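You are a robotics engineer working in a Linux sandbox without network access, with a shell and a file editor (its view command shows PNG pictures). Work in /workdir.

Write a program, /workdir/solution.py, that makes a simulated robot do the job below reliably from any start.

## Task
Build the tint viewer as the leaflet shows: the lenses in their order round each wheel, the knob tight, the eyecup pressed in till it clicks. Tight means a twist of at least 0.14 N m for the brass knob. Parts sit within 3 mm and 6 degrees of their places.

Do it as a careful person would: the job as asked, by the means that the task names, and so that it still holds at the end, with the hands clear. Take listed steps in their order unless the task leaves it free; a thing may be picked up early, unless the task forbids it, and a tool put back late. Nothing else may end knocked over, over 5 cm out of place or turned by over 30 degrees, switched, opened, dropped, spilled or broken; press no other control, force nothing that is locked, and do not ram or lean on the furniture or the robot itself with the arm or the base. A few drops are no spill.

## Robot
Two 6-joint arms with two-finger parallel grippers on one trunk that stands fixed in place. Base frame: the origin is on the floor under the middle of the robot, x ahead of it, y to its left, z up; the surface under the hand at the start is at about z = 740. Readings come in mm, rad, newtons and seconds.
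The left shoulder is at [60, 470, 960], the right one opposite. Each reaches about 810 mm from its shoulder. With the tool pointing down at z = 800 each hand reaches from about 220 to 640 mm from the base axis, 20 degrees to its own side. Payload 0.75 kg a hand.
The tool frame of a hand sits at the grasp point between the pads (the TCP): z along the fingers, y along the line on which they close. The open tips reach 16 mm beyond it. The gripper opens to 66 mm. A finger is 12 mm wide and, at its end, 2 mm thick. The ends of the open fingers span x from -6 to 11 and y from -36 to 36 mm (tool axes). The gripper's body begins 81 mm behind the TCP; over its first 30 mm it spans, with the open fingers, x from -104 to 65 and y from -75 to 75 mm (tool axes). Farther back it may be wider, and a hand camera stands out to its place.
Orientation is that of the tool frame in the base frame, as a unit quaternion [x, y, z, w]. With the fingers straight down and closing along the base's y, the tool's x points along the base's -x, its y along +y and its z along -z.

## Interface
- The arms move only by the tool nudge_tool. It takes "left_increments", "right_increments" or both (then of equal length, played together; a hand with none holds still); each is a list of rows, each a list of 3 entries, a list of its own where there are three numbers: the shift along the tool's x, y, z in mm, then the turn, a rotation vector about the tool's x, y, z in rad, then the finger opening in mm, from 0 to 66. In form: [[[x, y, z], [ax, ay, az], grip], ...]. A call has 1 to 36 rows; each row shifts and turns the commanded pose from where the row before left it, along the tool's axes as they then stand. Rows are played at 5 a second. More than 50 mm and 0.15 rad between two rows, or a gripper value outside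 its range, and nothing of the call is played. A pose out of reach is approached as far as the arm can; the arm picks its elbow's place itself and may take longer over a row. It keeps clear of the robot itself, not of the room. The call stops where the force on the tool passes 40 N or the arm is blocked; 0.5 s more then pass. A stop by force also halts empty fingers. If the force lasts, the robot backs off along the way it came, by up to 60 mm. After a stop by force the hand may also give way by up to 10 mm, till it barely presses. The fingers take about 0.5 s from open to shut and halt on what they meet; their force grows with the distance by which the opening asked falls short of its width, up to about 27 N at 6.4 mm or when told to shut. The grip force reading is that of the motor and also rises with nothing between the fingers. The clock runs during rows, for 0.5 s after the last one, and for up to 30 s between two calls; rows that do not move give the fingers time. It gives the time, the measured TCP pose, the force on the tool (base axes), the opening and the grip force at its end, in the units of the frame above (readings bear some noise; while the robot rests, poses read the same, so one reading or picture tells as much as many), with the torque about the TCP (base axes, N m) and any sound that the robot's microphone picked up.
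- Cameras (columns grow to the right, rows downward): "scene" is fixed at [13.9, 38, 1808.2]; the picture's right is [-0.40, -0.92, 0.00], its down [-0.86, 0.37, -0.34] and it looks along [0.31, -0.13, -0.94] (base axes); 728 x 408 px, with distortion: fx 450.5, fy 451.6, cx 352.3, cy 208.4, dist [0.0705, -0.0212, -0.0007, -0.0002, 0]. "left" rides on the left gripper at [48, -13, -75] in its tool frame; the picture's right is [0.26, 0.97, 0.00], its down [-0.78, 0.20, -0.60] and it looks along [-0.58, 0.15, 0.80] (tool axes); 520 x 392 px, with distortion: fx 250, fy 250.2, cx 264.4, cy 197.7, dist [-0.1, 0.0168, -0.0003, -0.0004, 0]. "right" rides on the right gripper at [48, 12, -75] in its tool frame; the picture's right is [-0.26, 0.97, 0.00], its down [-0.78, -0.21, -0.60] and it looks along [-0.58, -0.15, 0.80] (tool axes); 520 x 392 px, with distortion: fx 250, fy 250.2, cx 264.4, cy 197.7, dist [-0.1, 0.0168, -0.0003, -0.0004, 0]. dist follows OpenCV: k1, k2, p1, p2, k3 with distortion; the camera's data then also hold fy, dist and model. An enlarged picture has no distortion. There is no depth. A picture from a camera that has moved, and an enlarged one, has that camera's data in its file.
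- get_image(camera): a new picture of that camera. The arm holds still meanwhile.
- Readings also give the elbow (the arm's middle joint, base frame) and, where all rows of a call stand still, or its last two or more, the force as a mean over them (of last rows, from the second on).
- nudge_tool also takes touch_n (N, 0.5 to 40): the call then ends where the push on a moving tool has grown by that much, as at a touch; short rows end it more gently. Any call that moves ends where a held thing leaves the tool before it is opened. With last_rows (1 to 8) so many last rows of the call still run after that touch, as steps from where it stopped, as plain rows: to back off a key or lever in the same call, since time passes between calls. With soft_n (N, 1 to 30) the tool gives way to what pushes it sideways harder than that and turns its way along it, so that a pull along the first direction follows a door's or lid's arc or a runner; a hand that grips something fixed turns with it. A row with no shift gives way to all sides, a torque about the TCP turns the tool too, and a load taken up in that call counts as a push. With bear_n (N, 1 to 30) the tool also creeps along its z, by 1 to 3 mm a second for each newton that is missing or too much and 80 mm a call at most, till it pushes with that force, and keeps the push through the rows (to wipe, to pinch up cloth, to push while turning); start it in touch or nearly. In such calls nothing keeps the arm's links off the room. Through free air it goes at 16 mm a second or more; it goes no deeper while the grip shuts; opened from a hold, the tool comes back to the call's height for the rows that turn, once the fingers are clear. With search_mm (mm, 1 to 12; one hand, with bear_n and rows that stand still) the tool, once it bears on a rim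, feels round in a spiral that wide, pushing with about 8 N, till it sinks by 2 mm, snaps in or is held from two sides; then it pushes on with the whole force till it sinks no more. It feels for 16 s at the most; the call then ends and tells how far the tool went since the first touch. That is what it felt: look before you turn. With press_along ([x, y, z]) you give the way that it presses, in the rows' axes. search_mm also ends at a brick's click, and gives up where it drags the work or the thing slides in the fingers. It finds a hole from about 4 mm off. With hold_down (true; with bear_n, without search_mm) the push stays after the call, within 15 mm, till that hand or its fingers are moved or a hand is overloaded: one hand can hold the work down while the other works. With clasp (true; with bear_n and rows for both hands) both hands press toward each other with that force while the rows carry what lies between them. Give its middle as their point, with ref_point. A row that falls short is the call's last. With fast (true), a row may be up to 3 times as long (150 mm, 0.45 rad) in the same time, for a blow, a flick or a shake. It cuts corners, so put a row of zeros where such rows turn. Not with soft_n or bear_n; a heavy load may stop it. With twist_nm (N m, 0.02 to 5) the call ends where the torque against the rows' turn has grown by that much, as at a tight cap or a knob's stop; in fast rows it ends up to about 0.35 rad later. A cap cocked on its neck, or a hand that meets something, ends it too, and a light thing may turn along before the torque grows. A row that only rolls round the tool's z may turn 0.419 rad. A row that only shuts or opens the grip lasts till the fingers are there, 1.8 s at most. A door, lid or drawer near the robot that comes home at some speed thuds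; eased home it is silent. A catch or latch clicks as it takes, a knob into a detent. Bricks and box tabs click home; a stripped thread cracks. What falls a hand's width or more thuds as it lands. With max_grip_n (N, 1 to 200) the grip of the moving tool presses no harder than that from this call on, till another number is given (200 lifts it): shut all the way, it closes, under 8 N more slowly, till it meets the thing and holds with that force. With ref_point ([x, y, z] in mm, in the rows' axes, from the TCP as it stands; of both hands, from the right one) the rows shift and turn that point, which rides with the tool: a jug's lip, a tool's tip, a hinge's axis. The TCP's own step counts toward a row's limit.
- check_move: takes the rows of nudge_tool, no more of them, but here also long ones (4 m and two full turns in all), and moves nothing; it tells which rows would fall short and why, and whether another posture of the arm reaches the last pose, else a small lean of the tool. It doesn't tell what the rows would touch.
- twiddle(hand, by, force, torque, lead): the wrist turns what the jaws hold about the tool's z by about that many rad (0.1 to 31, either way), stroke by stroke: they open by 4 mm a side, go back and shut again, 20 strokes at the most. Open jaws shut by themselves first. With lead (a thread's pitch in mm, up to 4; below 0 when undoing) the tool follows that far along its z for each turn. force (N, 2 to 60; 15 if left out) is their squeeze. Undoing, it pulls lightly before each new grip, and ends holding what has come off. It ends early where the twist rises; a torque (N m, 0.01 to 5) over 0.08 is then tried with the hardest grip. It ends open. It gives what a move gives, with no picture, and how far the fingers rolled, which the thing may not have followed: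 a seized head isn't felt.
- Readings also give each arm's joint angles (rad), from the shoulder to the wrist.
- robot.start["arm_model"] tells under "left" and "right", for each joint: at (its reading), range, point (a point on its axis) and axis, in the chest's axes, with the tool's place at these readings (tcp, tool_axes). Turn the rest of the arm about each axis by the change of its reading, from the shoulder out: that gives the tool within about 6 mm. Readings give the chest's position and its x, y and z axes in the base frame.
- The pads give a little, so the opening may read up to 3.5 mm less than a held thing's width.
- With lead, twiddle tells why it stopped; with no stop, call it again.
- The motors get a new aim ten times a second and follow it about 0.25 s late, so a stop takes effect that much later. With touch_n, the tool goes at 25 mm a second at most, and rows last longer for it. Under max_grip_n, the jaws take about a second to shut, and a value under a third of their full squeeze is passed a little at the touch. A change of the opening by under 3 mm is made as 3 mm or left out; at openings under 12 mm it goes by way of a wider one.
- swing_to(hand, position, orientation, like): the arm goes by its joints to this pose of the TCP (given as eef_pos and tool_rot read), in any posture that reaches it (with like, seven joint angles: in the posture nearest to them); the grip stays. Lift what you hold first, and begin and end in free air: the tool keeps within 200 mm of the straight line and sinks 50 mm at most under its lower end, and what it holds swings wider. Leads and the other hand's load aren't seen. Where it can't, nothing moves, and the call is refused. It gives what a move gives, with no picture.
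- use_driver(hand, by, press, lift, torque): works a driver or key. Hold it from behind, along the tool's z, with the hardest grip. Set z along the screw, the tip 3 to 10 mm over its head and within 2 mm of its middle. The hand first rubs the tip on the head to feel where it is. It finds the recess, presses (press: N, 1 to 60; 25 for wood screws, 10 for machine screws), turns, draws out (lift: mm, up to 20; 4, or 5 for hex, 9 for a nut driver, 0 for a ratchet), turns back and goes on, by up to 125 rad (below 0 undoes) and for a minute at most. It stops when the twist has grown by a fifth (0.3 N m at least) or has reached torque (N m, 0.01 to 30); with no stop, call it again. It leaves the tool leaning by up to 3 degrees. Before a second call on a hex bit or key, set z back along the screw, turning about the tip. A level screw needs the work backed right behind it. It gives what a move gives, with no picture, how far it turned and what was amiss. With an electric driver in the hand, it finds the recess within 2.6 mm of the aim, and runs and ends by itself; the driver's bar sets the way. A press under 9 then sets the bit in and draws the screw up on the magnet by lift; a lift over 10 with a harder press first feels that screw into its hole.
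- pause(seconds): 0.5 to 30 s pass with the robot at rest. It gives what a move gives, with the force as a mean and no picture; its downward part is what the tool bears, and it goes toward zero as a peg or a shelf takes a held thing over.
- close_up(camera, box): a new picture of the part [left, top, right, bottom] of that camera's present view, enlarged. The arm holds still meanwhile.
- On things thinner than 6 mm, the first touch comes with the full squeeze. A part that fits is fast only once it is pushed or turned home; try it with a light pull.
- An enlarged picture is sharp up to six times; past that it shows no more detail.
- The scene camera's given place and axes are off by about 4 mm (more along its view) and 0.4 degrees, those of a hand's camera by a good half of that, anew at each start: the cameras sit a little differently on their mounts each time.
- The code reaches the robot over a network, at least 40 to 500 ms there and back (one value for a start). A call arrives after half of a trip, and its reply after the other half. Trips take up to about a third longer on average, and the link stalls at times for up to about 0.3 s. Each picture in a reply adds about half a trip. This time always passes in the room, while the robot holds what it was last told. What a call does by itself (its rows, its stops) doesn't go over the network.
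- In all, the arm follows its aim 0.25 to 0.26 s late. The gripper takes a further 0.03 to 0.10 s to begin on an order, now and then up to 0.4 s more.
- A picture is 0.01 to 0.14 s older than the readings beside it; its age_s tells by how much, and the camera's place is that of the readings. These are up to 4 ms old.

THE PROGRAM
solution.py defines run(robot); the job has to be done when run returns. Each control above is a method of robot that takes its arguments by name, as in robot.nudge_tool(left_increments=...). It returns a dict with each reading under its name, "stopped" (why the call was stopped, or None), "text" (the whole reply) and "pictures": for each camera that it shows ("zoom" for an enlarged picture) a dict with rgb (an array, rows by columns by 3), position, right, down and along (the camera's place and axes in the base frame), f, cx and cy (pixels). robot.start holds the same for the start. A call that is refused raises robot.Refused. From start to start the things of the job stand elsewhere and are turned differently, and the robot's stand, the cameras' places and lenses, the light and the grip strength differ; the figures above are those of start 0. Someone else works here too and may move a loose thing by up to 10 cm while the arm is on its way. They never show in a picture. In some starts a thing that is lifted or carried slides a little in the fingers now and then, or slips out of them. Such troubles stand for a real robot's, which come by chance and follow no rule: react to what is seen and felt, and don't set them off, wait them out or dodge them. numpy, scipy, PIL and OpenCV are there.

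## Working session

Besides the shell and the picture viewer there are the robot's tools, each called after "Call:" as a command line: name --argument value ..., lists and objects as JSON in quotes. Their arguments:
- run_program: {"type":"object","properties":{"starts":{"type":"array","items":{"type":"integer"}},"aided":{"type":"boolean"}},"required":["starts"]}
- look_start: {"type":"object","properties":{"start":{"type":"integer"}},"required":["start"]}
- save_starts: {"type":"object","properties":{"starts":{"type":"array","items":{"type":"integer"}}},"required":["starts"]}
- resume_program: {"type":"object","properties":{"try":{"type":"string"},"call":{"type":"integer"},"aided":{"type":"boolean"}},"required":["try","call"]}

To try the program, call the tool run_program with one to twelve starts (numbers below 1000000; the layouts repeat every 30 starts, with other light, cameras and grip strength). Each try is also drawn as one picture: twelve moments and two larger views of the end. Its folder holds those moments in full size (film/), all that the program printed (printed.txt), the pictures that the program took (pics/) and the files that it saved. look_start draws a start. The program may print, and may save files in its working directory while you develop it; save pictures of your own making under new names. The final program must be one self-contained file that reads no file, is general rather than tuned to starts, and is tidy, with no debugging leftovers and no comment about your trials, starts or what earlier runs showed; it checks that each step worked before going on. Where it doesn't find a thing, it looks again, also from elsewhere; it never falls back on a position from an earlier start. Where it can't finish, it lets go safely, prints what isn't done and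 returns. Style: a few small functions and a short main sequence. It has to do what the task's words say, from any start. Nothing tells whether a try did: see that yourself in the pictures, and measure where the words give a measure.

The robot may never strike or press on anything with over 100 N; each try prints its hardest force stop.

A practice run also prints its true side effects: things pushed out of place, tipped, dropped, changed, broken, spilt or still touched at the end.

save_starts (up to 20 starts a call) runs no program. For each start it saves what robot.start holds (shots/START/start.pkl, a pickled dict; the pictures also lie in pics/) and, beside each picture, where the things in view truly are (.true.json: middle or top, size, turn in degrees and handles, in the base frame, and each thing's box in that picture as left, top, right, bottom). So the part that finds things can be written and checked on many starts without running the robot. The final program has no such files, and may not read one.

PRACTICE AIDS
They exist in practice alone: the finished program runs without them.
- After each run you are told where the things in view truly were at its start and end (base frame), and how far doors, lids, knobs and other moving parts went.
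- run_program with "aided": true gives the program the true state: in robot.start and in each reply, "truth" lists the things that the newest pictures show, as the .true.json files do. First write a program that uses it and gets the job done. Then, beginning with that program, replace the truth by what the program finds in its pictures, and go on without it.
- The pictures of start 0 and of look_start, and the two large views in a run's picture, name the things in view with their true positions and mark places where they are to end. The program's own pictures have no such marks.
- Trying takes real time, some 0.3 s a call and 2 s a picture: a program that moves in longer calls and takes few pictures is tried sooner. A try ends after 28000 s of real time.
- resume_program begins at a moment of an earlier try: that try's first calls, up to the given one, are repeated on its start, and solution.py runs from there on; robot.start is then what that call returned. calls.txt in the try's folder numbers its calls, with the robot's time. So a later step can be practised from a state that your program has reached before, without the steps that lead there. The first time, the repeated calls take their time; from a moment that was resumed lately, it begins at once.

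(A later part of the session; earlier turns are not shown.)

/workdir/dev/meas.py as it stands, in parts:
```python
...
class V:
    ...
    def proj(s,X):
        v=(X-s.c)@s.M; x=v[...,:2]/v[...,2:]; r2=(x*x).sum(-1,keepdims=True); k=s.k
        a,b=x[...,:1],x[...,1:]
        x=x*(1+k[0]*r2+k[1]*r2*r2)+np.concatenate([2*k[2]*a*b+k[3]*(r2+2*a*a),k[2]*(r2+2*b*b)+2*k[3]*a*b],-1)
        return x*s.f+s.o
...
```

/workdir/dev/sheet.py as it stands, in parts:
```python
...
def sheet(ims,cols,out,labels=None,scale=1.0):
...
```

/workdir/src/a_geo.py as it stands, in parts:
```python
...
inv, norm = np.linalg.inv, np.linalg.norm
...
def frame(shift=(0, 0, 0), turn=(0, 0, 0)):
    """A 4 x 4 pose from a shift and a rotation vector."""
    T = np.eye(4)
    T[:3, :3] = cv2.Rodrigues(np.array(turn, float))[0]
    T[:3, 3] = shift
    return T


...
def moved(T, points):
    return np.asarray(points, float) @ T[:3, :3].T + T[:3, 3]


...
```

```bash
cd /workdir && cat dev/base.py dev/kin.py dev/calib1.py dev/calib2.py dev/sheet.py dev/plot.py; cat solution.py
```

```text
import numpy as np, pickle, cv2
from scipy.spatial.transform import Rotation as Rot
np.set_printoptions(suppress=True, precision=2, linewidth=200)
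DOWN=np.diag([-1.,1,-1])
def Rz(a): return Rot.from_rotvec([0,0,a]).as_matrix()
def Ry(a): return Rot.from_rotvec([0,a,0]).as_matrix()
def Rx(a): return Rot.from_rotvec([a,0,0]).as_matrix()
LOG=[]
def save():
    pickle.dump(LOG,open('log.pkl','wb'))
class Arm:
    def __init__(s,robot,h):
        s.r=robot; s.h=h; s.take(robot.start); s.cp=s.p.copy(); s.cR=s.R.copy(); s.grip=66
    def take(s,r):
        s.last=r; s.p=np.array(r[s.h+'_eef_pos']); s.R=Rot.from_quat(r[s.h+'_tool_rot']).as_matrix(); s.q=np.array(r[s.h+'_joint angles'])
        s.F=np.array(r[s.h+'_ft_force']); s.gap=r[s.h+'_finger_gap']
    def rows(s,p,R,step=45,n=None):
        w=Rot.from_matrix(s.cR.T@R).as_rotvec()
        n=n or max(1,int(np.ceil(max(np.linalg.norm(p-s.cp)/step,np.linalg.norm(w)/0.14))))
        d=(p-s.cp)/n; out=[]
        for i in range(n):
            out.append([(s.cR.T@d).tolist(),(w/n).tolist(),s.grip]); s.cp=s.cp+d; s.cR=s.cR@Rot.from_rotvec(w/n).as_matrix()
        return out
    def play(s,rows,tag='',**k):
        r=s.r.nudge_tool(**{s.h+'_increments':rows},**k); s.take(r)
        LOG.append(dict(kind='move',tag=tag,h=s.h,cp=s.cp.copy(),cR=s.cR.copy(),rows=rows,k=k,r={a:b for a,b in r.items() if a!='pictures'}))
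        if r['stopped']: print('STOP',r['stopped'])
        return r
    def go(s,p,R=None,step=45,still=1,tag='',**k):
        R=s.cR if R is None else R
        return s.play(s.rows(np.array(p,float),R,step)+[[[0,0,0],[0,0,0],s.grip]]*still,tag,**k)
    def pic(s,box=None,tag=''):
        r=s.r.get_image(camera=s.h) if box is None else s.r.close_up(camera=s.h,box=[float(b) for b in box])
        P=r['pictures'][s.h if box is None else 'zoom']
        LOG.append(dict(kind='pic',tag=tag,h=s.h,pic=P,box=box,r={a:b for a,b in s.last.items() if a!='pictures'},truth=r.get('truth')))
        return P
    def cam(s):
        c=s.r.start['pictures'][s.h]; R0=Rot.from_quat(s.r.start[s.h+'_tool_rot']).as_matrix(); p0=np.array(s.r.start[s.h+'_eef_pos'])
        return s.p+s.R@R0.T@(c['position']-p0), s.R@R0.T@np.array([c['right'],c['down'],c['along']]).T
    def px(s,X):
        c,M=s.cam(); v=M.T@(np.array(X)-c); x=v[:2]/v[2]; r2=x@x
        return x*(1-0.1*r2+0.0168*r2*r2)*250+[264.4,197.7], 250/v[2]
    def zoom(s,X,rad,tag=''):
        (u,v),k=s.px(X); r=max(rad*k,32)
        return s.pic([max(0,u-r*1.33),max(0,v-r),min(520,u+r*1.33),min(392,v+r)],tag)
import numpy as np
from scipy.spatial.transform import Rotation as Rot
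J=[0,1,3,4,5,6]
class Kin:
    def __init__(s,m,chest):
        s.q0=np.array(m['at'])[J]; s.pt=np.array(m['point'])[J]+chest; a=np.array(m['axis'])[J]; s.ax=a/np.linalg.norm(a,axis=1)[:,None]
        s.tcp=np.array(m['tcp'])+chest; s.R=Rot.from_matrix(np.array(m['tool_axes']).T).as_matrix()
    def fk(s,q,jac=False):
        R=np.eye(3);t=np.zeros(3);P=[];A=[]
        for i in range(6):
            P.append(R@s.pt[i]+t);A.append(R@s.ax[i])
            Ri=Rot.from_rotvec(s.ax[i]*(q[i]-s.q0[i])).as_matrix()
            t=R@(s.pt[i]-Ri@s.pt[i])+t;R=R@Ri
        p=R@s.tcp+t
        if jac: return p,R@s.R,np.vstack([np.cross(A,p-np.array(P)).T,np.array(A).T])
        return p,R@s.R
    def ik(s,p,R,q):
        q=np.array(q,float)
        for i in range(30):
            a,B,Jm=s.fk(q,True); e=np.r_[p-a,Rot.from_matrix(R@B.T).as_rotvec()]
            d=np.linalg.solve(Jm,e); q+=d*min(1,0.3/max(abs(d).max(),1e-9))
            if abs(d).max()<1e-7:break
        return q
import sys;sys.path.insert(0,'dev')
exec(open('src/a_geo.py').read()+open('src/b_shapes.py').read())
import pickle
from meas import V,pics
from kin import Kin,J
np.set_printoptions(suppress=True,precision=2,linewidth=200)
def vis(v,shape,T):
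    eye=moved(inv(T),v.c);E=shape.edges(eye);E=E[~shape.hides(E[:,:3],eye)]
    return E
def un(v,T,E):
    u=v.proj(moved(T,E[:,:3]));t=v.proj(moved(T,E[:,:3]+.01*E[:,3:]))-u;t/=norm(t,axis=1)[:,None];return u,np.c_[-t[:,1],t[:,0]]
def fit(v,shape,T,ranges=(8,6,4,3,2,2)):
    for r in ranges:
        E=vis(v,shape,T);u,n=un(v,T,E);off,ok=v.edges(u,n,r);ok&=~v.mask[u[:,1].clip(0,391).astype(int),u[:,0].clip(0,519).astype(int)]
        Jm=np.array([((v.proj(moved(stepped(T,s*1e-3),E[:,:3]))-u)*n).sum(1)/1e-3 for s in np.eye(6)]).T[ok];o=off[ok];d=np.zeros(6)
        for k in range(6):
            w=1/(1+((o-Jm@d)/max(.3,r/(2+k)))**2);H=Jm.T@(Jm*w[:,None])+np.diag([.001]*3+[10]*3);d=np.linalg.solve(H,Jm.T@(w*o))
        T=stepped(T,d)
    return T,(abs(o-Jm@d)<.6).sum(),len(E),H
def search(v,shape,T,R=24,yaws=(0,)):
    im=cv2.GaussianBlur(v.img,(0,0),1.5);gx=cv2.Sobel(im,-1,1,0)/8;gy=cv2.Sobel(im,-1,0,1)/8;gx[v.mask]=0;gy[v.mask]=0;best=[]
    g=np.arange(-R,R+1,2.);D=np.array([[a,b,c] for a in g for b in g for c in(-8,0,8)])
    for y in yaws:
        T1=stepped(T,np.r_[0,0,0,0,0,y]);E=vis(v,shape,T1)[::4];u,n=un(v,T1,E);U=v.proj(moved(T1,E[:,:3])[None]+D[:,None]).astype(np.float32)
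        s=np.minimum(norm(cv2.remap(gx,U[...,0],U[...,1],1)*n[:,0,None]+cv2.remap(gy,U[...,0],U[...,1],1)*n[:,1,None],axis=2),12).mean(1)
        best.append((s.max(),stepped(T1,np.r_[D[s.argmax()],0,0,0])))
    return max(best,key=lambda b:b[0])[1]
run=sys.argv[1];L=pickle.load(open(run+'/log.pkl','rb'));S=L[0]['start'];out=[];corr={};lastmove=None;prevq=None
for e in L[1:]:
    if e['kind']=='move':
        lastmove=e;continue
    if e['tag'] not in('wheel','base'):continue
    h=e['h'];sg=1 if h=='left' else -1;v=V(e['pic'])
    m=np.zeros((392,520),np.uint8)
    for P in ([[0,120],[186,108],[186,150],[75,365],[0,392]],[[322,170],[338,148],[520,235],[520,392],[355,392]]):
        P=np.array(P); 
        if h=='right':P=P*[-1,1]+[528,0]
        cv2.fillPoly(m,[P],1)
    v.mask=m>0
    if e['tag']=='wheel': t=[t for t in S['truth'] if t['name']=='lens wheel' and t['centre'][1]*sg>0][0];T0=upright(*t['centre'][:2],745,np.radians(t['yaw']+90));sh=WHEEL
    else: t=S['truth'][0];a=np.radians(t['yaw']+90);T0=upright(*(t['centre'][:2]-polar(20,a)),755,a);sh=BASE
    C=np.eye(4);C[:3,:3]=v.M;C[:3,3]=v.c
    best=None
    for G in ([corr[h]] if h in corr else [])+[np.zeros(6)]:
        piv=frame(v.c);T=piv@frame(G[:3],G[3:])@inv(piv)@T0
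        r=fit(v,sh,search(v,sh,T,yaws=(-.06,0,.06)))
        if best is None or r[1]>best[1]:best=r
        if r[1]>0.4*r[2]:break
    T,good,n,H=best
    D=inv(frame(v.c))@T@inv(T0)@frame(v.c)
    if good>.3*n:corr[h]=difference(D,np.eye(4))
    out.append(dict(h=h,tag=e['tag'],T=T,T0=T0,C=C,H=H,good=good,n=n,r=e['r'],cp=lastmove['cp'],cR=lastmove['cR']))
    d=difference(T,T0);print(h,e['tag'],good,n,d[:3],np.degrees(d[3:]),np.array(e['r'][h+'_joint angles'])[J])
pickle.dump((S['arm_model'],out),open(run.replace('runs/','/tmp/')+'.cal','wb'))
import sys;sys.path.insert(0,'dev')
exec(open('src/a_geo.py').read())
import pickle
from kin import Kin,J
from scipy.optimize import least_squares
np.set_printoptions(suppress=True,precision=2,linewidth=200)
def FK(K,q):
    p,R=K.fk(q);T=np.eye(4);T[:3,:3]=R;T[:3,3]=p;return T
def grav(K,q):
    p,R,Jm=K.fk(q,True)
    # torque about each joint of a unit weight near the wrist
    c=p-R[:,2]*130; return np.array([Jm[2,i]+np.cross(Jm[3:,i],c-p)[2] for i in range(6)])/500
for f in sys.argv[1:]:
  AM,O=pickle.load(open(f,'rb'))
  for h in('left','right'):
    K=Kin(AM[h],np.array([0,0,960.]));obs=[o for o in O if o['h']==h and o['good']>.45*o['n']]
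    for o in obs:
        q=np.array(o['r'][h+'_joint angles'])[J];R=Rotation.from_quat(o['r'][h+'_tool_rot']).as_matrix();o['q']=q
        o['Tt']=np.eye(4);o['Tt'][:3,:3]=R;o['Tt'][:3,3]=o['r'][h+'_eef_pos'];o['g']=grav(K,q);o['e']=K.ik(o['cp'],o['cR'],q)-q
        o['F']=FK(K,q)
    qm=np.mean([o['q'] for o in obs],0)
    for name,use in (('offs',''),('+grav','g'),('+gain','k'),('+gr+gain','gk'),('+err','ge'),('+base','gb'),('all','gkeb')):
        def res(z):
            r=[]
            for o in obs:
                dq=z[:6]*1e-3+(z[24:30]*1e-3*o['g'] if 'g' in use else 0)+(z[30:36]*1e-3*(o['q']-qm) if 'k' in use else 0)+(z[36:42]*1e-2*o['e'] if 'e' in use else 0)
                C=FK(K,o['q']+dq)@inv(o['F'])@o['C']@frame(z[6:9],z[9:12]*1e-3)
                if 'b' in use: B=frame(K.pt[1]);C=B@frame(z[42:45],z[45:48]*1e-3)@inv(B)@C
                k=12 if o['tag']=='wheel' else 18
                d=difference(C@inv(o['C'])@o['T'],stepped(o['T0'],np.r_[z[k:k+3],0,0,z[k+3]*1e-3]))
                r.append(np.r_[d[:3],d[3:]*300])
            pri=z/np.r_[[40]*6,[2]*3,[4]*3,.3,.3,.1,5,1,1,.3,.3,.1,5,1,1,[30]*6,[20]*6,[30]*6,[3]*3,[10]*3]*.25
            return np.r_[np.ravel(r),pri]
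        z=np.zeros(48);w=np.ones(len(obs))
        for it in range(5):
            r0=res(z)
            if it in(0,1): Jm=np.array([(res(z+e*.01)-r0)/.01 for e in np.eye(48)]).T
            if it>0: w=1/(1+(norm(r0[:-48].reshape(-1,6),axis=1)/(12/it**1.5))**2)
            W=np.r_[np.repeat(w,6),np.ones(48)];z=z-np.linalg.solve(Jm.T@(Jm*W[:,None]),Jm.T@(W*r0))
        r=res(z)[:-48].reshape(-1,6);r=r[norm(r,axis=1)<4]
        print(f[-8:],h,name,len(r),'rms',r.std(0),'off',z[:6].round(0),'cam',z[6:12].round(1),*[z[a:a+6].round(0) for a,c in((24,'g'),(30,'k'),(36,'e'),(42,'b')) if c in use])
import sys,pickle,cv2,numpy as np
def sheet(ims,cols,out,labels=None,scale=1.0):
    h,w=ims[0].shape[:2]; w=int(w*scale);h=int(h*scale)
    T=[]
    for i,m in enumerate(ims):
        m=cv2.resize(np.ascontiguousarray(m),(w,h),interpolation=cv2.INTER_AREA)
        if labels: cv2.putText(m,str(labels[i]),(4,16),0,0.5,(0,0,0),3); cv2.putText(m,str(labels[i]),(4,16),0,0.5,(0,255,255),1)
        T.append(m)
    while len(T)%cols: T.append(np.zeros_like(T[0]))
    cv2.imwrite(out,np.vstack([np.hstack(T[i:i+cols]) for i in range(0,len(T),cols)]))
if __name__=='__main__':
    L=[e for e in pickle.load(open(sys.argv[1]+'/log.pkl','rb')) if e['kind']=='pic']
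    idx=eval(sys.argv[2]); cols=int(sys.argv[3]) if len(sys.argv)>3 else 3; sc=float(sys.argv[4]) if len(sys.argv)>4 else 1
    idx=[i for i in idx if i<len(L)]
    sheet([L[i]['pic']['rgb'][::-1,::-1,::-1] for i in idx],cols,'v/a.png',[f"{i} {L[i]['tag']}" for i in idx],sc)
    print(len(L))
import cv2,numpy as np
def panel(series,w=260,h=220,title='',lines=False):
    im=np.full((h,w,3),255,np.uint8);X=np.concatenate([s[0] for s in series]);Y=np.concatenate([s[1] for s in series])
    x0,x1,y0,y1=X.min(),X.max()+1e-9,Y.min(),Y.max()+1e-9
    f=lambda x,y:(int(30+(x-x0)/(x1-x0)*(w-36)),int(h-16-(y-y0)/(y1-y0)*(h-32)))
    if y0<0<y1:cv2.line(im,f(x0,0),f(x1,0),(200,200,200))
    if x0<0<x1:cv2.line(im,f(0,y0),f(0,y1),(200,200,200))
    for s,c in zip(series,[(200,0,0),(0,0,220),(0,150,0),(0,150,200),(150,0,150),(0,0,0)]):
        P=[f(a,b) for a,b in zip(s[0],s[1])]
        for p in P:cv2.circle(im,p,2,c,-1)
        if lines:cv2.polylines(im,[np.array(P)],False,c)
    for t,p in((f'{y1:.3g}',(0,22)),(f'{y0:.3g}',(0,h-16)),(f'{x0:.3g}',(30,h-3)),(f'{x1:.3g}',(w-35,h-3)),(title,(70,11))):cv2.putText(im,t,p,0,.38,(0,0,0))
    return im
def grid(P,cols,out='v/a.png'):
    while len(P)%cols:P.append(np.full_like(P[0],255))
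    cv2.imwrite(out,np.vstack([np.hstack(P[i:i+cols]) for i in range(0,len(P),cols)]))
import numpy as np, pickle, cv2
from scipy.spatial.transform import Rotation as Rot
np.set_printoptions(suppress=True, precision=2, linewidth=200)
DOWN=np.diag([-1.,1,-1])
def Rz(a): return Rot.from_rotvec([0,0,a]).as_matrix()
def Ry(a): return Rot.from_rotvec([0,a,0]).as_matrix()
def Rx(a): return Rot.from_rotvec([a,0,0]).as_matrix()
LOG=[]
def save():
    pickle.dump(LOG,open('log.pkl','wb'))
class Arm:
    def __init__(s,robot,h):
        s.r=robot; s.h=h; s.take(robot.start); s.cp=s.p.copy(); s.cR=s.R.copy(); s.grip=66
    def take(s,r):
        s.last=r; s.p=np.array(r[s.h+'_eef_pos']); s.R=Rot.from_quat(r[s.h+'_tool_rot']).as_matrix(); s.q=np.array(r[s.h+'_joint angles'])
        s.F=np.array(r[s.h+'_ft_force']); s.gap=r[s.h+'_finger_gap']
    def rows(s,p,R,step=45,n=None):
        w=Rot.from_matrix(s.cR.T@R).as_rotvec()
        n=n or max(1,int(np.ceil(max(np.linalg.norm(p-s.cp)/step,np.linalg.norm(w)/0.14))))
        d=(p-s.cp)/n; out=[]
        for i in range(n):
            out.append([(s.cR.T@d).tolist(),(w/n).tolist(),s.grip]); s.cp=s.cp+d; s.cR=s.cR@Rot.from_rotvec(w/n).as_matrix()
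        return out
    def play(s,rows,tag='',**k):
        r=s.r.nudge_tool(**{s.h+'_increments':rows},**k); s.take(r)
        LOG.append(dict(kind='move',tag=tag,h=s.h,cp=s.cp.copy(),cR=s.cR.copy(),rows=rows,k=k,r={a:b for a,b in r.items() if a!='pictures'}))
        if r['stopped']: print('STOP',r['stopped'])
        return r
    def go(s,p,R=None,step=45,still=1,tag='',**k):
        R=s.cR if R is None else R
        return s.play(s.rows(np.array(p,float),R,step)+[[[0,0,0],[0,0,0],s.grip]]*still,tag,**k)
    def pic(s,box=None,tag=''):
        r=s.r.get_image(camera=s.h) if box is None else s.r.close_up(camera=s.h,box=[float(b) for b in box])
        P=r['pictures'][s.h if box is None else 'zoom']
        LOG.append(dict(kind='pic',tag=tag,h=s.h,pic=P,box=box,r={a:b for a,b in s.last.items() if a!='pictures'},truth=r.get('truth')))
        return P
    def cam(s):
        c=s.r.start['pictures'][s.h]; R0=Rot.from_quat(s.r.start[s.h+'_tool_rot']).as_matrix(); p0=np.array(s.r.start[s.h+'_eef_pos'])
        return s.p+s.R@R0.T@(c['position']-p0), s.R@R0.T@np.array([c['right'],c['down'],c['along']]).T
    def px(s,X):
        c,M=s.cam(); v=M.T@(np.array(X)-c); x=v[:2]/v[2]; r2=x@x
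        return x*(1-0.1*r2+0.0168*r2*r2)*250+[264.4,197.7], 250/v[2]
    def zoom(s,X,rad,tag=''):
        (u,v),k=s.px(X); r=max(rad*k,32)
        return s.pic([max(0,u-r*1.33),max(0,v-r),min(520,u+r*1.33),min(392,v+r)],tag)
import numpy as np
from scipy.spatial.transform import Rotation as Rot
J=[0,1,3,4,5,6]
class Kin:
    def __init__(s,m,chest):
        s.q0=np.array(m['at'])[J]; s.pt=np.array(m['point'])[J]+chest; a=np.array(m['axis'])[J]; s.ax=a/np.linalg.norm(a,axis=1)[:,None]
        s.tcp=np.array(m['tcp'])+chest; s.R=Rot.from_matrix(np.array(m['tool_axes']).T).as_matrix()
    def fk(s,q,jac=False):
        R=np.eye(3);t=np.zeros(3);P=[];A=[]
        for i in range(6):
            P.append(R@s.pt[i]+t);A.append(R@s.ax[i])
            Ri=Rot.from_rotvec(s.ax[i]*(q[i]-s.q0[i])).as_matrix()
            t=R@(s.pt[i]-Ri@s.pt[i])+t;R=R@Ri
        p=R@s.tcp+t
        if jac: return p,R@s.R,np.vstack([np.cross(A,p-np.array(P)).T,np.array(A).T])
        return p,R@s.R
    def ik(s,p,R,q):
        q=np.array(q,float)
        for i in range(30):
            a,B,Jm=s.fk(q,True); e=np.r_[p-a,Rot.from_matrix(R@B.T).as_rotvec()]
            d=np.linalg.solve(Jm,e); q+=d*min(1,0.3/max(abs(d).max(),1e-9))
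            if abs(d).max()<1e-7:break
        return q
def run(robot):
    try: main(robot)
    finally: save()
def main(robot):
    Arm(robot,'right').go([330,-400,1000],DOWN)
    LOG.append(dict(kind='start',start={k:v for k,v in robot.start.items()}))
    h='left';A=Arm(robot,h);K=Kin(robot.start['arm_model'][h],np.array([0,0,960.]))
    Z=lambda n:[[[0,0,0],[0,0,0],66]]*n
    for P in ([400,20,900],[340,300,860]):
        A.go(P,DOWN,still=3);q0=K.ik(A.cp,A.cR,A.q[J])
        amp=np.array([14,32,32,22,22,22])*1e-3
        seq=list(np.linspace(0,1,7))+list(np.linspace(1,-1,25))+list(np.linspace(-1,1,25))+list(np.linspace(1,0,7))
        for s in seq:
            p,R=K.fk(q0+amp*s);A.go(p,R,still=1,tag='hyst')
        for k in range(10):
            s=[1.0,-1.0][k%2];p,R=K.fk(q0+amp*s);A.play(A.rows(p,R,n=2+k//2*2)+Z(k%3),tag='step');A.play(Z(3),tag='after')
    for P in ([400,20,900],[402,20,900],[402,22,897],[380,50,897]):
        r=robot.swing_to(hand=h,position=P,orientation=[0,1,0,0]);A.take(r);A.cp=np.array(P,float);A.cR=DOWN;print(P,r['t'],A.p,r[h+'_tool_rot'],A.F)
        A.play(Z(3),tag='swing');print(A.p,A.F)
    save()
```

View /workdir/v/a.png

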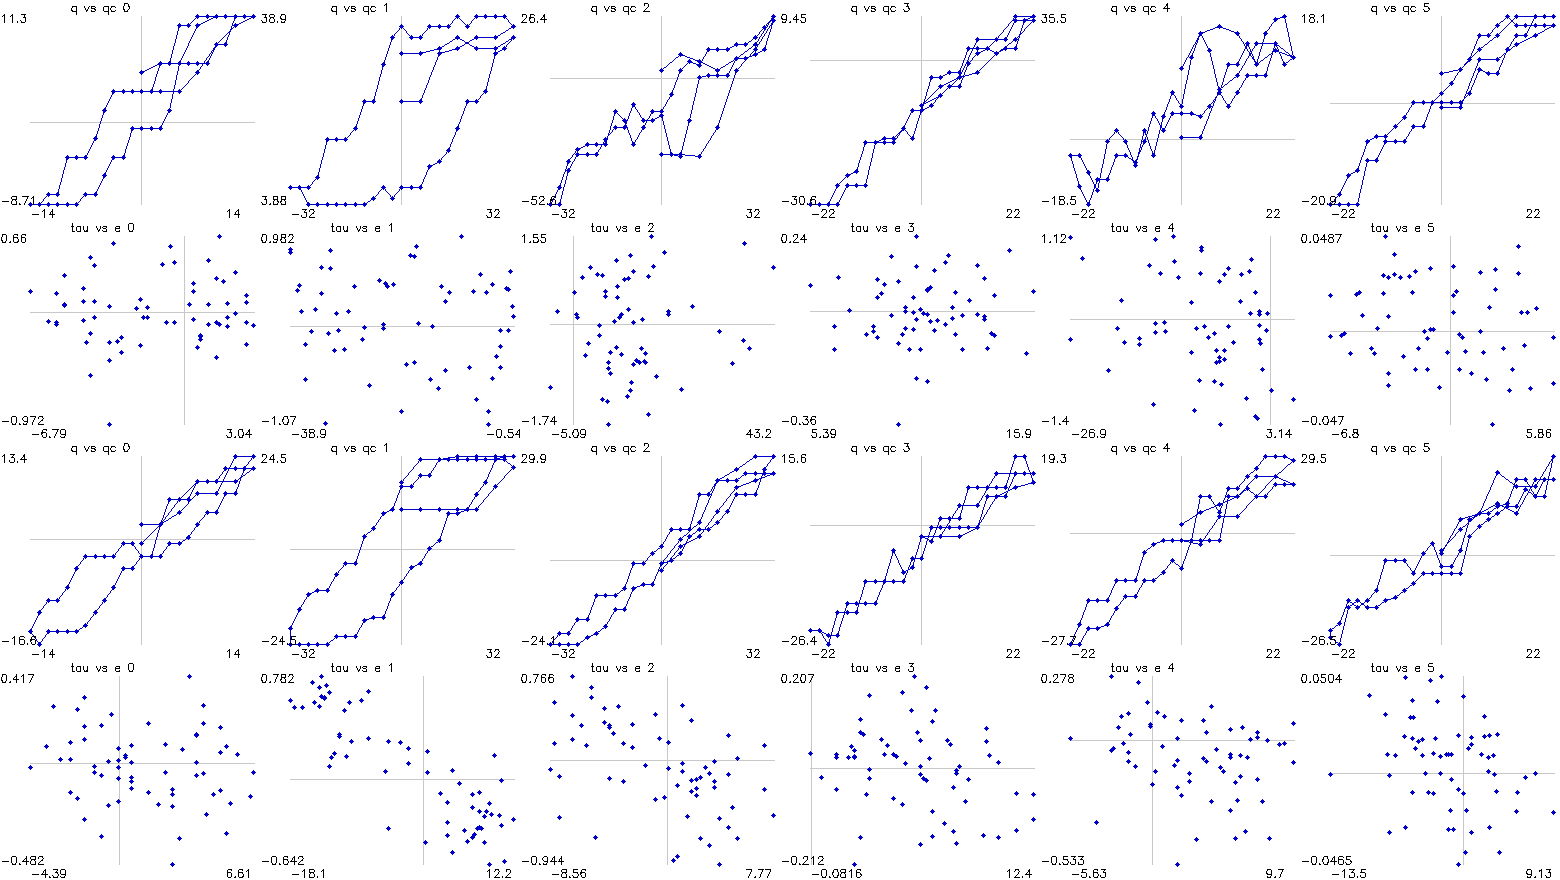

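```bash
cd /workdir && cat > /tmp/t.py <<'E'
import pickle,json,numpy as np,glob
np.set_printoptions(suppress=True,precision=0,linewidth=200)
for s in range(20):
    S=pickle.load(open(f'shots/{s}/start.pkl','rb'))
    T=json.load(open(glob.glob(f'shots/{s}/pics/*scene.true.json')[0]))
    T=T if isinstance(T,list) else T['things'] if 'things' in T else T
    if s==0: print(type(T), T[0] if isinstance(T,list) else T.keys())
    b=[t for t in T if 'base' in t['name']]
    w=[t for t in T if 'wheel' in t['name']]
    if not b or len(w)<2: print(s,[t['name'] for t in T]);continue
    b=b[0];a=np.radians(b['yaw']+90);ax=np.array(b['centre'][:2])-20*np.array([np.cos(a),np.sin(a)])
    W=np.array(sorted([t['centre'][:2] for t in w],key=lambda c:-c[1]));X,Y=W.mean(0)
    L=np.array([60,470]);R=np.array([60,-470]);n=np.linalg.norm
    print(s,'XY',np.array([X,Y]),'axle',ax,'head %4.0f'%np.degrees(a),'dL %.0f dR %.0f'%(n(ax-L),n(ax-R)),'wheelL %.0f wheelR %.0f'%(n(W[0]-L),n(W[1]-R)),'bridge %.0f eyecup %.0f'%(n([X,Y+164]-L),n([X,Y-164]-R)), 'chest',S['chest position'])
E
python3 /tmp/t.py; python3 - <<'E'
import pickle
S=pickle.load(open('/workdir/shots/0/start.pkl','rb'))
print(S['arm_model']['left'])
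print(S.keys())
E
```

```text
<class 'list'> {'name': 'tint viewer base', 'centre': [463.0, -158.0, 787.0], 'size': [150.0, 190.0, 95.0], 'yaw': -91.0, 'tilt': 0, 'foot_top_z': [740.0, 835.0], 'box': [315, 127, 397, 212]}
0 XY [ 483. -130.] axle [ 443. -158.] head   -1 dL 735 dR 494 wheelL 513 wheelR 424 bridge 607 eyecup 458 chest [0.1, -0.0, 960.1]
1 XY [533. -30.] axle [480. -34.] head  172 dL 656 dR 605 wheelL 510 wheelR 491 bridge 580 eyecup 548 chest [-0.1, -0.1, 960.2]
2 XY [533.  18.] axle [486.  -1.] head    6 dL 635 dR 634 wheelL 494 wheelR 506 bridge 554 eyecup 573 chest [-0.0, 0.1, 960.0]
3 XY [533. -80.] axle [500. -67.] head    6 dL 694 dR 597 wheelL 530 wheelR 480 bridge 611 eyecup 524 chest [-0.1, -0.1, 960.0]
4 XY [532. -76.] axle [439. -59.] head   -8 dL 651 dR 559 wheelL 525 wheelR 480 bridge 607 eyecup 525 chest [-0.0, -0.0, 960.2]
5 XY [532.  18.] axle [454.  -1.] head   -4 dL 614 dR 613 wheelL 494 wheelR 506 bridge 554 eyecup 573 chest [0.1, 0.1, 960.0]
6 XY [533.  70.] axle [428.  48.] head    3 dL 560 dR 635 wheelL 481 wheelR 526 bridge 529 eyecup 604 chest [-0.1, -0.1, 960.0]
7 XY [533. -80.] axle [501. -70.] head  -13 dL 697 dR 595 wheelL 530 wheelR 480 bridge 611 eyecup 524 chest [0.1, -0.2, 960.0]
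8 XY [532. -76.] axle [456. -77.] head   13 dL 675 dR 557 wheelL 525 wheelR 480 bridge 607 eyecup 524 chest [-0.2, -0.0, 960.1]
9 XY [483.  70.] axle [368.  71.] head   -3 dL 504 dR 623 wheelL 432 wheelR 481 bridge 484 eyecup 566 chest [0.1, 0.1, 960.0]
10 XY [483.  20.] axle [426.  41.] head  -89 dL 564 dR 628 wheelL 446 wheelR 460 bridge 511 eyecup 534 chest [-0.0, 0.2, 959.9]
11 XY [533.  20.] axle [481.   5.] head   -7 dL 627 dR 635 wheelL 493 wheelR 506 bridge 553 eyecup 574 chest [-0.0, -0.1, 960.2]
12 XY [533. -80.] axle [485. -57.] head   -1 dL 677 dR 593 wheelL 530 wheelR 480 bridge 611 eyecup 524 chest [0.0, 0.1, 960.0]
13 XY [533.  20.] axle [480.  21.] head    6 dL 615 dR 646 wheelL 493 wheelR 506 bridge 553 eyecup 574 chest [-0.1, -0.0, 960.0]
14 XY [484. -32.] axle [457. -41.] head   11 dL 647 dR 585 wheelL 467 wheelR 439 bridge 542 eyecup 505 chest [-0.0, 0.0, 960.1]
15 XY [583. -30.] axle [460. -25.] head   -6 dL 636 dR 598 wheelL 556 wheelR 539 bridge 622 eyecup 591 chest [-0.0, 0.0, 960.0]
16 XY [583.  20.] axle [498.  38.] head    1 dL 615 dR 670 wheelL 541 wheelR 553 bridge 596 eyecup 616 chest [-0.0, 0.1, 960.1]
17 XY [583. -34.] axle [515. -18.] head  172 dL 667 dR 641 wheelL 556 wheelR 537 bridge 624 eyecup 590 chest [0.1, -0.1, 960.1]
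18 XY [ 583. -130.] axle [ 481. -116.] head    7 dL 722 dR 550 wheelL 598 wheelR 524 bridge 681 eyecup 552 chest [0.0, 0.1, 960.0]
19 XY [584. -26.] axle [530. -21.] head    4 dL 680 dR 650 wheelL 556 wheelR 543 bridge 621 eyecup 594 chest [-0.1, 0.2, 960.0]
{'at': [0.97075, 0.59359, 0.0, 0.86743, 0.00192, 1.69751, 0.96587], 'range': [[-3.05433, 3.05433], [-1.81514, 1.22173], [0.0, 0.0], [0.03491, 3.10669], [-3.05433, 3.05433], [-1.8326, 2.19911], [-3.05433, 3.05433]], 'point': [[60.0, 470.0, -48.1], [60.0, 470.0, 0.0], [60.0, 470.0, 0.0], [182.6, 290.8, 215.4], [294.9, 126.7, 237.3], [351.0, 44.7, 248.2], [349.8, 46.0, 143.5]], 'axis': [[0.0, 0.0, -1.0], [0.8253, 0.5647, 0.0], [0.0, 0.0, 0.0], [0.8253, 0.5647, 0.0], [-0.5613, 0.8203, -0.1096], [0.8254, 0.5645, -0.0019], [0.0111, -0.0129, 0.9999]], 'slides': [False, False, False, False, False, False, False], 'tcp': [348.9, 47.2, 48.5], 'tool_axes': [[-0.9999, 0.0042, 0.0104], [0.0043, 0.9999, 0.0128], [-0.0103, 0.0129, -0.9999]]}
dict_keys(['stopped', 'text', 't', 'left_eef_pos', 'left_tool_rot', 'left_ft_force', 'left_torque', 'left_finger_gap', 'left_finger_force', 'left_joint angles', 'left_elbow', 'right_eef_pos', 'right_tool_rot', 'right_ft_force', 'right_torque', 'right_finger_gap', 'right_finger_force', 'right_joint angles', 'right_elbow', 'chest position', 'chest axes', 'pictures', 'arm_model'])
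```

View /workdir/start0/pics/000_scene.png

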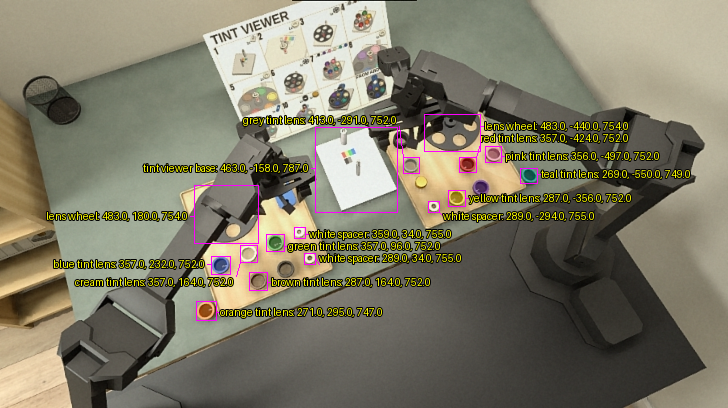

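```bash
cd /workdir && cat dev/meas.py | head -50; python3 - <<'E'
import pickle,numpy as np,cv2,sys
sys.path.insert(0,'dev')
from sheet import sheet
np.set_printoptions(suppress=True,precision=4,linewidth=200)
L=pickle.load(open('runs/005_start9/log.pkl','rb'))
P=[e for e in L if e['kind']=='pic' and e['tag'] in('fingers','tips')]
for e in P[:4]: print(e['h'],e['tag'],e['box'],e['r'][e['h']+'_finger_gap'],{k:(np.round(v,4) if k not in('model',) else v) for k,v in e['pic'].items() if k!='rgb'})
Q=[e for e in P if e['h']=='left']
Q=[Q[i] for i in (0,2,6,1,3,7)]
sheet([ (np.sqrt(e['pic']['rgb'][:,:,::-1]/255.)*255).astype(np.uint8) for e in Q],3,'v/a.png',[e['tag']+str(e['r']['left_finger_gap']) for e in Q])
E
```

```text
# dev: measure dimensions by edge fitting with free parameters
import numpy as np, cv2, pickle
from scipy.spatial.transform import Rotation as Rot
from scipy.optimize import least_squares
np.set_printoptions(suppress=True,precision=2,linewidth=200)
def pics(run): return [e for e in pickle.load(open(run+'/log.pkl','rb')) if e['kind']=='pic']
class V:
    def __init__(s,P):
        s.P=P; s.rgb=P['rgb']; s.img=cv2.GaussianBlur(np.sqrt(P['rgb'].astype(np.float32)+4)*16,(0,0),0.7)
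        s.c=np.array(P['position']); s.M=Rot.from_matrix(np.array([P['right'],P['down'],P['along']]).T).as_matrix()
        s.f=np.array([P['f'],P.get('fy',P['f'])]); s.o=np.array([P['cx'],P['cy']]); s.k=P.get('dist',np.zeros(5))
    def proj(s,X):
        v=(X-s.c)@s.M; x=v[...,:2]/v[...,2:]; r2=(x*x).sum(-1,keepdims=True); k=s.k
        a,b=x[...,:1],x[...,1:]
        x=x*(1+k[0]*r2+k[1]*r2*r2)+np.concatenate([2*k[2]*a*b+k[3]*(r2+2*a*a),k[2]*(r2+2*b*b)+2*k[3]*a*b],-1)
        return x*s.f+s.o
    def ray(s,uv):
        K=np.array([[s.f[0],0,s.o[0]],[0,s.f[1],s.o[1]],[0,0,1]])
        x=cv2.undistortPoints(np.array(uv,float).reshape(-1,1,2),K,np.array(s.k,float)).reshape(-1,2)
        return np.c_[x,np.ones(len(x))]@s.M.T
    def hit(s,uv,z):
        d=s.ray(uv); return s.c+d*((z-s.c[2])/d[:,2])[:,None]
    def edges(s,u,n,r):
        o=np.arange(-r-1,r+1.01,0.5); t=np.c_[-n[:,1],n[:,0]]
        pr=0
        for a in(-1.5,0,1.5):
            g=(u[:,None]+n[:,None]*o[None,:,None]+a*t[:,None]).astype(np.float32)
            pr=pr+cv2.remap(s.img,g[...,0],g[...,1],cv2.INTER_LINEAR,borderMode=cv2.BORDER_REPLICATE)/3
        d=np.linalg.norm(pr[:,2:]-pr[:,:-2],axis=2); o=o[1:-1]
        w=np.sqrt(d[:,1:-1])*np.exp(-0.5*(o[1:-1]/r)**2)*((d[:,1:-1]>=d[:,2:])&(d[:,1:-1]>=d[:,:-2]))
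        i=w.argmax(1)+1; k=np.arange(len(u)); a,b,c=d[k,i-1],d[k,i],d[k,i+1]
        off=o[i]+0.5*np.clip(0.5*(a-c)/np.minimum(a-2*b+c,-1e-6),-1,1)
        ok=(w.max(1)>0)&(b>2.5)&(u[:,0]>2)&(u[:,1]>2)&(u[:,0]<s.img.shape[1]-3)&(u[:,1]<s.img.shape[0]-3)
        return off,ok
def circ(x,y,z,r,a0=0,a1=360,n=48):
    a=np.radians(np.linspace(a0,a1,n,endpoint=False)); P=np.c_[x+r*np.cos(a),y+r*np.sin(a),z+0*a]; return P,np.c_[-np.sin(a),np.cos(a),0*a]
def seg(a,b,n=20):
    a=np.array(a,float);b=np.array(b,float);t=np.linspace(0.05,0.95,n)[:,None];return a+(b-a)*t,np.tile((b-a)/np.linalg.norm(b-a),(n,1))
def side(x,y,r,z0,z1,eye,n=12):
    d=eye[:2]-[x,y];L=np.linalg.norm(d);a=np.arctan2(d[1],d[0]);b=np.arccos(min(1,r/L))
    return [seg([x+r*np.cos(c),y+r*np.sin(c),z0],[x+r*np.cos(c),y+r*np.sin(c),z1],n) for c in(a+b,a-b)]
def place(x,P): return Rot.from_rotvec(x[3:6]).apply(P)+x[:3]
def fit(views,models,poses,par,free,ranges=(8,5,3,2,2),fixpose=False):
    par=dict(par); poses=[np.array(p,float) for p in poses]
    def unpack(z):
        p=dict(par); p.update(zip(free,z[6*len(views):])); return z[:6*len(views)].reshape(-1,6),p
    def pts(v,m,x,p):
        eye=Rot.from_rotvec(x[3:]).inv().apply(v.c-x[:3]); E=m(p,eye); P=np.vstack([e[0] for e in E]);T=np.vstack([e[1] for e in E])
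        u=v.proj(place(x,P)); t=v.proj(place(x,P+0.01*T))-u; t/=np.linalg.norm(t,axis=1)[:,None]; return u,np.c_[-t[:,1],t[:,0]]
    z=np.r_[np.ravel(poses),[par[k] for k in free]]; z0=z.copy()
left fingers None 66.0 {'position': array([283.6, 536.2, 906.1]), 'right': array([-0.2519,  0.9677, -0.0091]), 'down': array([0.7707, 0.2063, 0.6028]), 'along': array([ 0.5852,  0.1449, -0.7978]), 'f': np.float64(250.0), 'cx': np.float64(264.4), 'cy': np.float64(197.7), 'fy': np.float64(250.2), 'dist': array([-0.1   ,  0.0168, -0.0003, -0.0004,  0.    ]), 'model': 'radial', 'age_s': np.float64(0.053)}
left tips [150, 100, 380, 230] 66.0 {'position': array([283.6, 536.2, 906.1]), 'right': array([-0.2519,  0.9677, -0.0091]), 'down': array([0.7707, 0.2063, 0.6028]), 'along': array([ 0.5852,  0.1449, -0.7978]), 'f': np.float64(544.7), 'cx': np.float64(258.4), 'cy': np.float64(270.2), 'age_s': np.float64(0.046)}
left fingers None 40.0 {'position': array([283.5, 536.2, 905.6]), 'right': array([-0.2519,  0.9677, -0.0091]), 'down': array([0.7719, 0.2066, 0.6012]), 'along': array([ 0.5837,  0.1445, -0.799 ]), 'f': np.float64(250.0), 'cx': np.float64(264.4), 'cy': np.float64(197.7), 'fy': np.float64(250.2), 'dist': array([-0.1   ,  0.0168, -0.0003, -0.0004,  0.    ]), 'model': 'radial', 'age_s': np.float64(0.029)}
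left tips [150, 100, 380, 230] 40.0 {'position': array([283.5, 536.2, 905.6]), 'right': array([-0.2519,  0.9677, -0.0091]), 'down': array([0.7719, 0.2066, 0.6012]), 'along': array([ 0.5837,  0.1445, -0.799 ]), 'f': np.float64(544.7), 'cx': np.float64(258.4), 'cy': np.float64(270.2), 'age_s': np.float64(0.046)}
```

View /workdir/v/a.png

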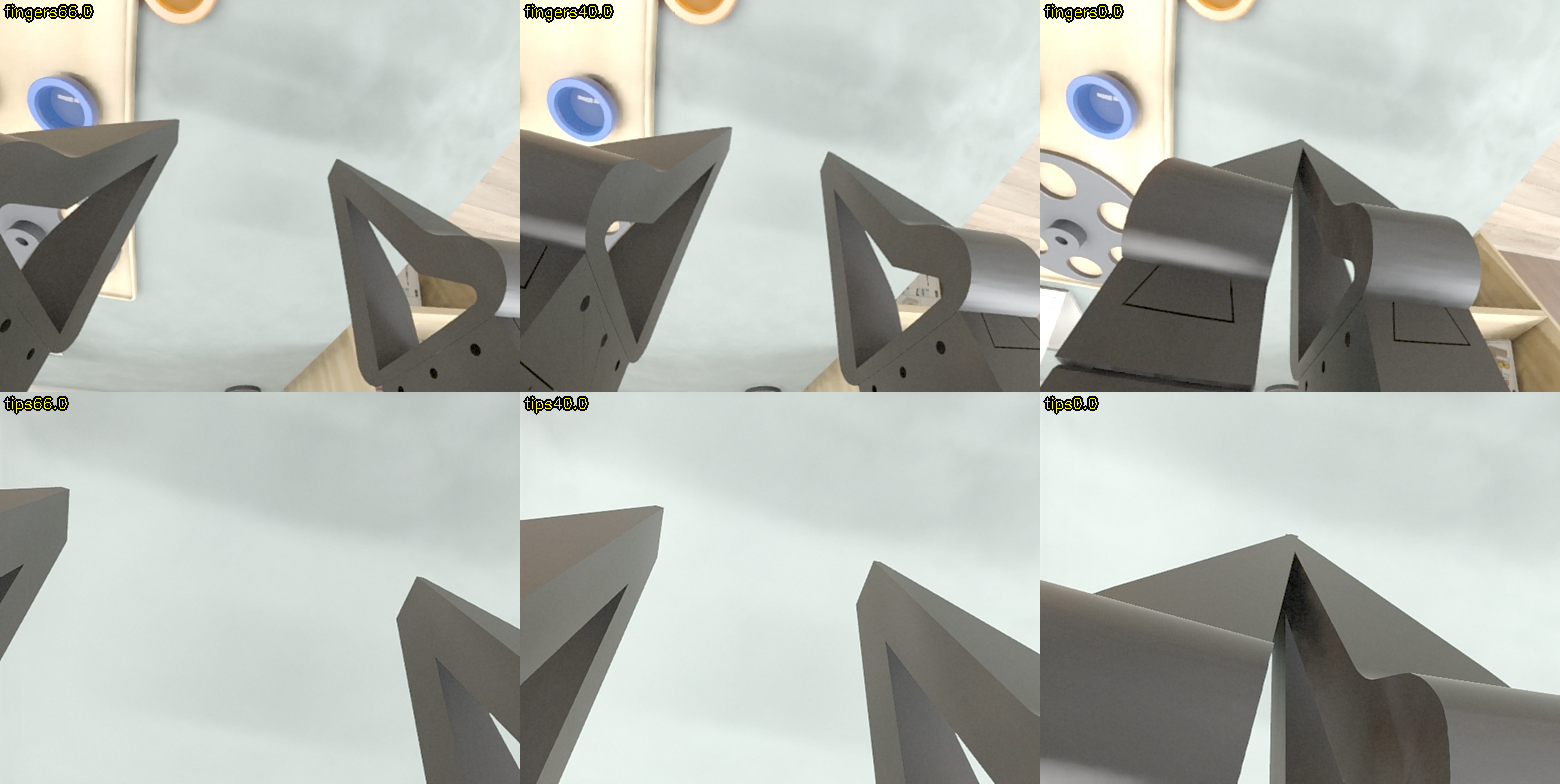

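```bash
cd /workdir && cat > dev/finger.py <<'E'
import sys;sys.path.insert(0,'dev')
exec(open('src/a_geo.py').read()+open('src/b_shapes.py').read())
import pickle
from meas import V
from scipy.optimize import least_squares
np.set_printoptions(suppress=True,precision=2,linewidth=200)
D=[]
for ri,run in enumerate(('005_start9','005_start1')):
    L=pickle.load(open(f'runs/{run}/log.pkl','rb'));S=L[0]['start']
    for e in L:
        if e['kind']=='pic' and e['tag'] in('fingers','tips'):
            h=e['h'];v=V(e['pic']);m=S['arm_model'][h];R=Rotation.from_matrix(np.array(m['tool_axes']).T).as_matrix();v0=V(S['pictures'][h])
            v.c=R.T@(v0.c-S[h+'_eef_pos']);v.M=R.T@v0.M;D.append((ri*2+(h=='right'),e['tag'],e['r'][h+'_finger_gap'],v))
            if e['tag']=='fingers' and D[-1][2]<1:print(run,h,v.c,v.f,v.o)
pickle.dump(D,open('/tmp/fing.pkl','wb'))
# hand picked, left camera of start 9: gap -> pixel
v=D[0][3]
P={'near-':{66:(179,120),40:(211.5,127.5)},'far-':{66:(178,143),40:(210,150)},'near+':{66:(337,159),40:(308,152)},'far+':{66:(328.5,178),40:(300.5,171)},
'root-':{66:(72,340),40:(118,353)},'root+':{66:(359,370),40:(319,370)},'bulge+':{66:(478,238),40:(420,226),0:(317,203)},'bulge-':{40:(120,160),0:(252,188)},'bulgeout':{0:(410,218)}}
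for k,o in P.items():
    s=1 if k[-1]=='+' else -1
    if len(o)<2:continue
    f=lambda X:np.concatenate([v.proj(X+[0,s*g/2,0])-u for g,u in o.items()])
    r=least_squares(f,[0,0,0.]);print(k,r.x,r.fun)
E
python3 dev/finger.py
```

```text
005_start9 left [ 47.6  -13.45 -74.37] [250.  250.2] [264.4 197.7]
005_start9 right [ 47.89  13.   -75.34] [250.  250.2] [264.4 197.7]
005_start1 left [ 47.7  -13.52 -74.25] [250.  250.2] [264.4 197.7]
005_start1 right [ 47.79  13.22 -75.47] [250.  250.2] [264.4 197.7]
near- [ 7.1  -4.6  21.35] [ 0.01 -0.04 -0.01  0.04]
far- [-1.12 -3.45 17.94] [ 0.02 -0.1  -0.02  0.1 ]
near+ [ 8.02 -4.49 18.64] [-0.06  0.22  0.05 -0.21]
far+ [-0.86 -4.8  17.48] [ 0.03 -0.14 -0.03  0.14]
root- [-33.37 -14.23 -47.77] [-0.44  2.37  0.4  -2.42]
root+ [-25.75   2.18 -49.08] [-0.05  1.12  0.07 -1.07]
bulge+ [ 26.81   0.35 -43.94] [-1.56 -0.03  2.13  0.05 -0.64 -0.02]
bulge- [ 26.    -9.74 -42.54] [ 0.04 -0.18 -0.04  0.19]
```

```bash
cd /workdir && cat > dev/finger2.py <<'E'
import sys;sys.path.insert(0,'dev')
exec(open('src/a_geo.py').read()+open('src/b_shapes.py').read())
import pickle
from meas import V
from scipy.optimize import least_squares
np.set_printoptions(suppress=True,precision=2,linewidth=200)
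D=[d for d in pickle.load(open('/tmp/fing.pkl','rb')) if d[2]>10]
# params: near x,z ; far x,z ; root x,y,z(-20) ; back x,y at z=-10 ; per side the same
def edges(p,gap):
    out=[]
    for s in(-1,1):
        g=gap/2;n=np.array([p[0],s*(g+p[8]),16]);f=np.array([p[1],s*(g+p[8]),p[2]])
        r=np.array([p[3],s*(g+p[4]),-20]);a=np.array([p[0],s*(g+p[5]),16]);b=np.array([p[6],s*(g+p[7]),-5])
        t=np.linspace(.12,.88,10)[:,None]
        for A,B in((n,f),(f,r),(a,b)): out.append(np.c_[A+(B-A)*t,np.tile((B-A)/norm(B-A),(10,1))])
    return np.vstack(out)
p0=np.array([4.3,-4.3,16,-18,2,1,12,11,0.]);z=np.r_[p0,np.zeros(24)]
def un(z,d):
    T=frame(z[9+6*d[0]:12+6*d[0]]);c=d[3].c;T=T@frame(c)@frame((0,0,0),z[12+6*d[0]:15+6*d[0]]*1e-3)@frame(-c)
    E=edges(z,d[2]);u=d[3].proj(moved(T,E[:,:3]));t=d[3].proj(moved(T,E[:,:3]+.01*E[:,3:]))-u;t/=norm(t,axis=1)[:,None];return u,np.c_[-t[:,1],t[:,0]]
# coarse: silhouette search per camera
for c in range(4):
    d=[d for d in D if d[0]==c and d[1]=='fingers'][0];v=d[3];im=cv2.GaussianBlur(v.img.mean(2),(0,0),1.5);gx=cv2.Sobel(im,-1,1,0);gy=cv2.Sobel(im,-1,0,1);best=(0,0)
    for s in itertools.product(np.arange(-6,6.1,1),repeat=3):
        y=z.copy();y[9+6*c:12+6*c]=s;u,n=un(y,d);u=u.astype(np.float32)[None]
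        sc=np.minimum(abs(cv2.remap(gx,u[...,0],u[...,1],1)[0]*n[:,0]+cv2.remap(gy,u[...,0],u[...,1],1)[0]*n[:,1]),80).mean()
        if sc>best[0]:best=(sc,s)
    z[9+6*c:12+6*c]=best[1];print(c,best)
for r in(6,5,4,3,2,2):
    obs=[]
    for d in D:
        u,n=un(z,d);k=d[3].f[0]/250;off,ok=d[3].edges(u,n,r*k);obs.append((u+n*off[:,None],n,ok))
    def res(y):
        R=[((un(y,d)[0]-o[0])*o[1]).sum(1)[o[2]] for d,o in zip(D,obs)]
        return np.r_[np.concatenate(R),y[9:]/np.tile([3,3,3,4,4,4],4)*.5,(y[0]+y[1])*10]
    s=least_squares(res,z,loss='cauchy',f_scale=.2*r);z=s.x;print(r,np.median(abs(s.fun)),z[:9],z[9:].reshape(4,6).round(1).tolist())
ims=[]
for d in [D[i] for i in(0,2,4,1,11,19)]:
    im=(np.sqrt(d[3].rgb[:,:,::-1]/255.)*255).astype(np.uint8).copy()
    for u in un(z,d)[0]:cv2.circle(im,(int(u[0]*16),int(u[1]*16)),24,(0,0,255),-1,16,4)
    ims.append(im)
from sheet import sheet
sheet(ims,3,'v/a.png')
E
python3 dev/finger2.py
```

```text
0 (np.float64(67.42284484525979), (np.float64(2.0), np.float64(-4.0), np.float64(3.0)))
1 (np.float64(68.82780656138377), (np.float64(2.0), np.float64(1.0), np.float64(2.0)))
2 (np.float64(67.32381939104634), (np.float64(4.0), np.float64(-1.0), np.float64(1.0)))
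3 (np.float64(67.47736263398806), (np.float64(4.0), np.float64(0.0), np.float64(-2.0)))
6 0.15582535425760435 [  4.88  -4.88  16.03 -17.79   3.59   3.88   8.83  12.82  -0.08] [[3.0, -3.5, 4.3, 5.2, -3.8, 4.9], [1.7, 0.2, 3.6, -2.6, 0.7, -0.6], [4.2, -0.1, 1.9, 8.0, 3.3, 2.9], [3.3, -0.2, 0.1, 0.4, 1.7, 3.6]]
5 0.1508116831143083 [  4.93  -4.93  16.01 -17.67   3.47   2.04   9.19  11.16  -0.08] [[2.9, -3.7, 4.3, 4.3, -2.7, 2.8], [1.8, 0.0, 3.7, -3.1, 0.6, -3.1], [4.2, -0.2, 1.9, 7.4, 2.6, 2.2], [3.4, -0.3, 0.1, 0.2, 1.7, 2.1]]
4 0.1476545249202779 [  4.92  -4.92  16.01 -17.64   3.46   2.     9.21  11.05  -0.08] [[2.9, -3.6, 4.3, 4.4, -2.9, 3.2], [1.8, 0.1, 3.7, -2.9, 0.5, -3.1], [4.2, -0.2, 2.0, 7.3, 2.5, 2.4], [3.3, -0.3, 0.1, 0.3, 1.8, 2.0]]
3 0.14586935941394558 [  4.93  -4.93  16.   -17.65   3.46   1.98   9.21  11.06  -0.08] [[2.9, -3.6, 4.3, 4.6, -3.0, 3.4], [1.8, 0.0, 3.7, -3.1, 0.3, -3.3], [4.3, -0.1, 2.0, 7.4, 2.3, 2.5], [3.4, -0.3, 0.1, 0.3, 1.6, 2.0]]
2 0.14383507687587857 [  4.93  -4.93  16.   -17.66   3.45   1.96   9.2   11.03  -0.08] [[3.0, -3.6, 4.3, 4.6, -3.9, 3.4], [1.8, 0.1, 3.7, -2.7, 0.1, -3.1], [4.3, -0.2, 2.0, 7.3, 1.6, 2.4], [3.4, -0.3, 0.1, 0.5, 1.4, 2.1]]
2 0.14570529346870562 [  4.93  -4.93  15.99 -17.67   3.46   1.96   9.19  11.04  -0.08] [[3.0, -3.6, 4.3, 4.6, -3.9, 3.4], [1.8, 0.1, 3.7, -2.9, -0.0, -3.2], [4.3, -0.2, 2.0, 7.3, 1.8, 2.4], [3.4, -0.3, 0.1, 0.5, 1.4, 2.0]]
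```

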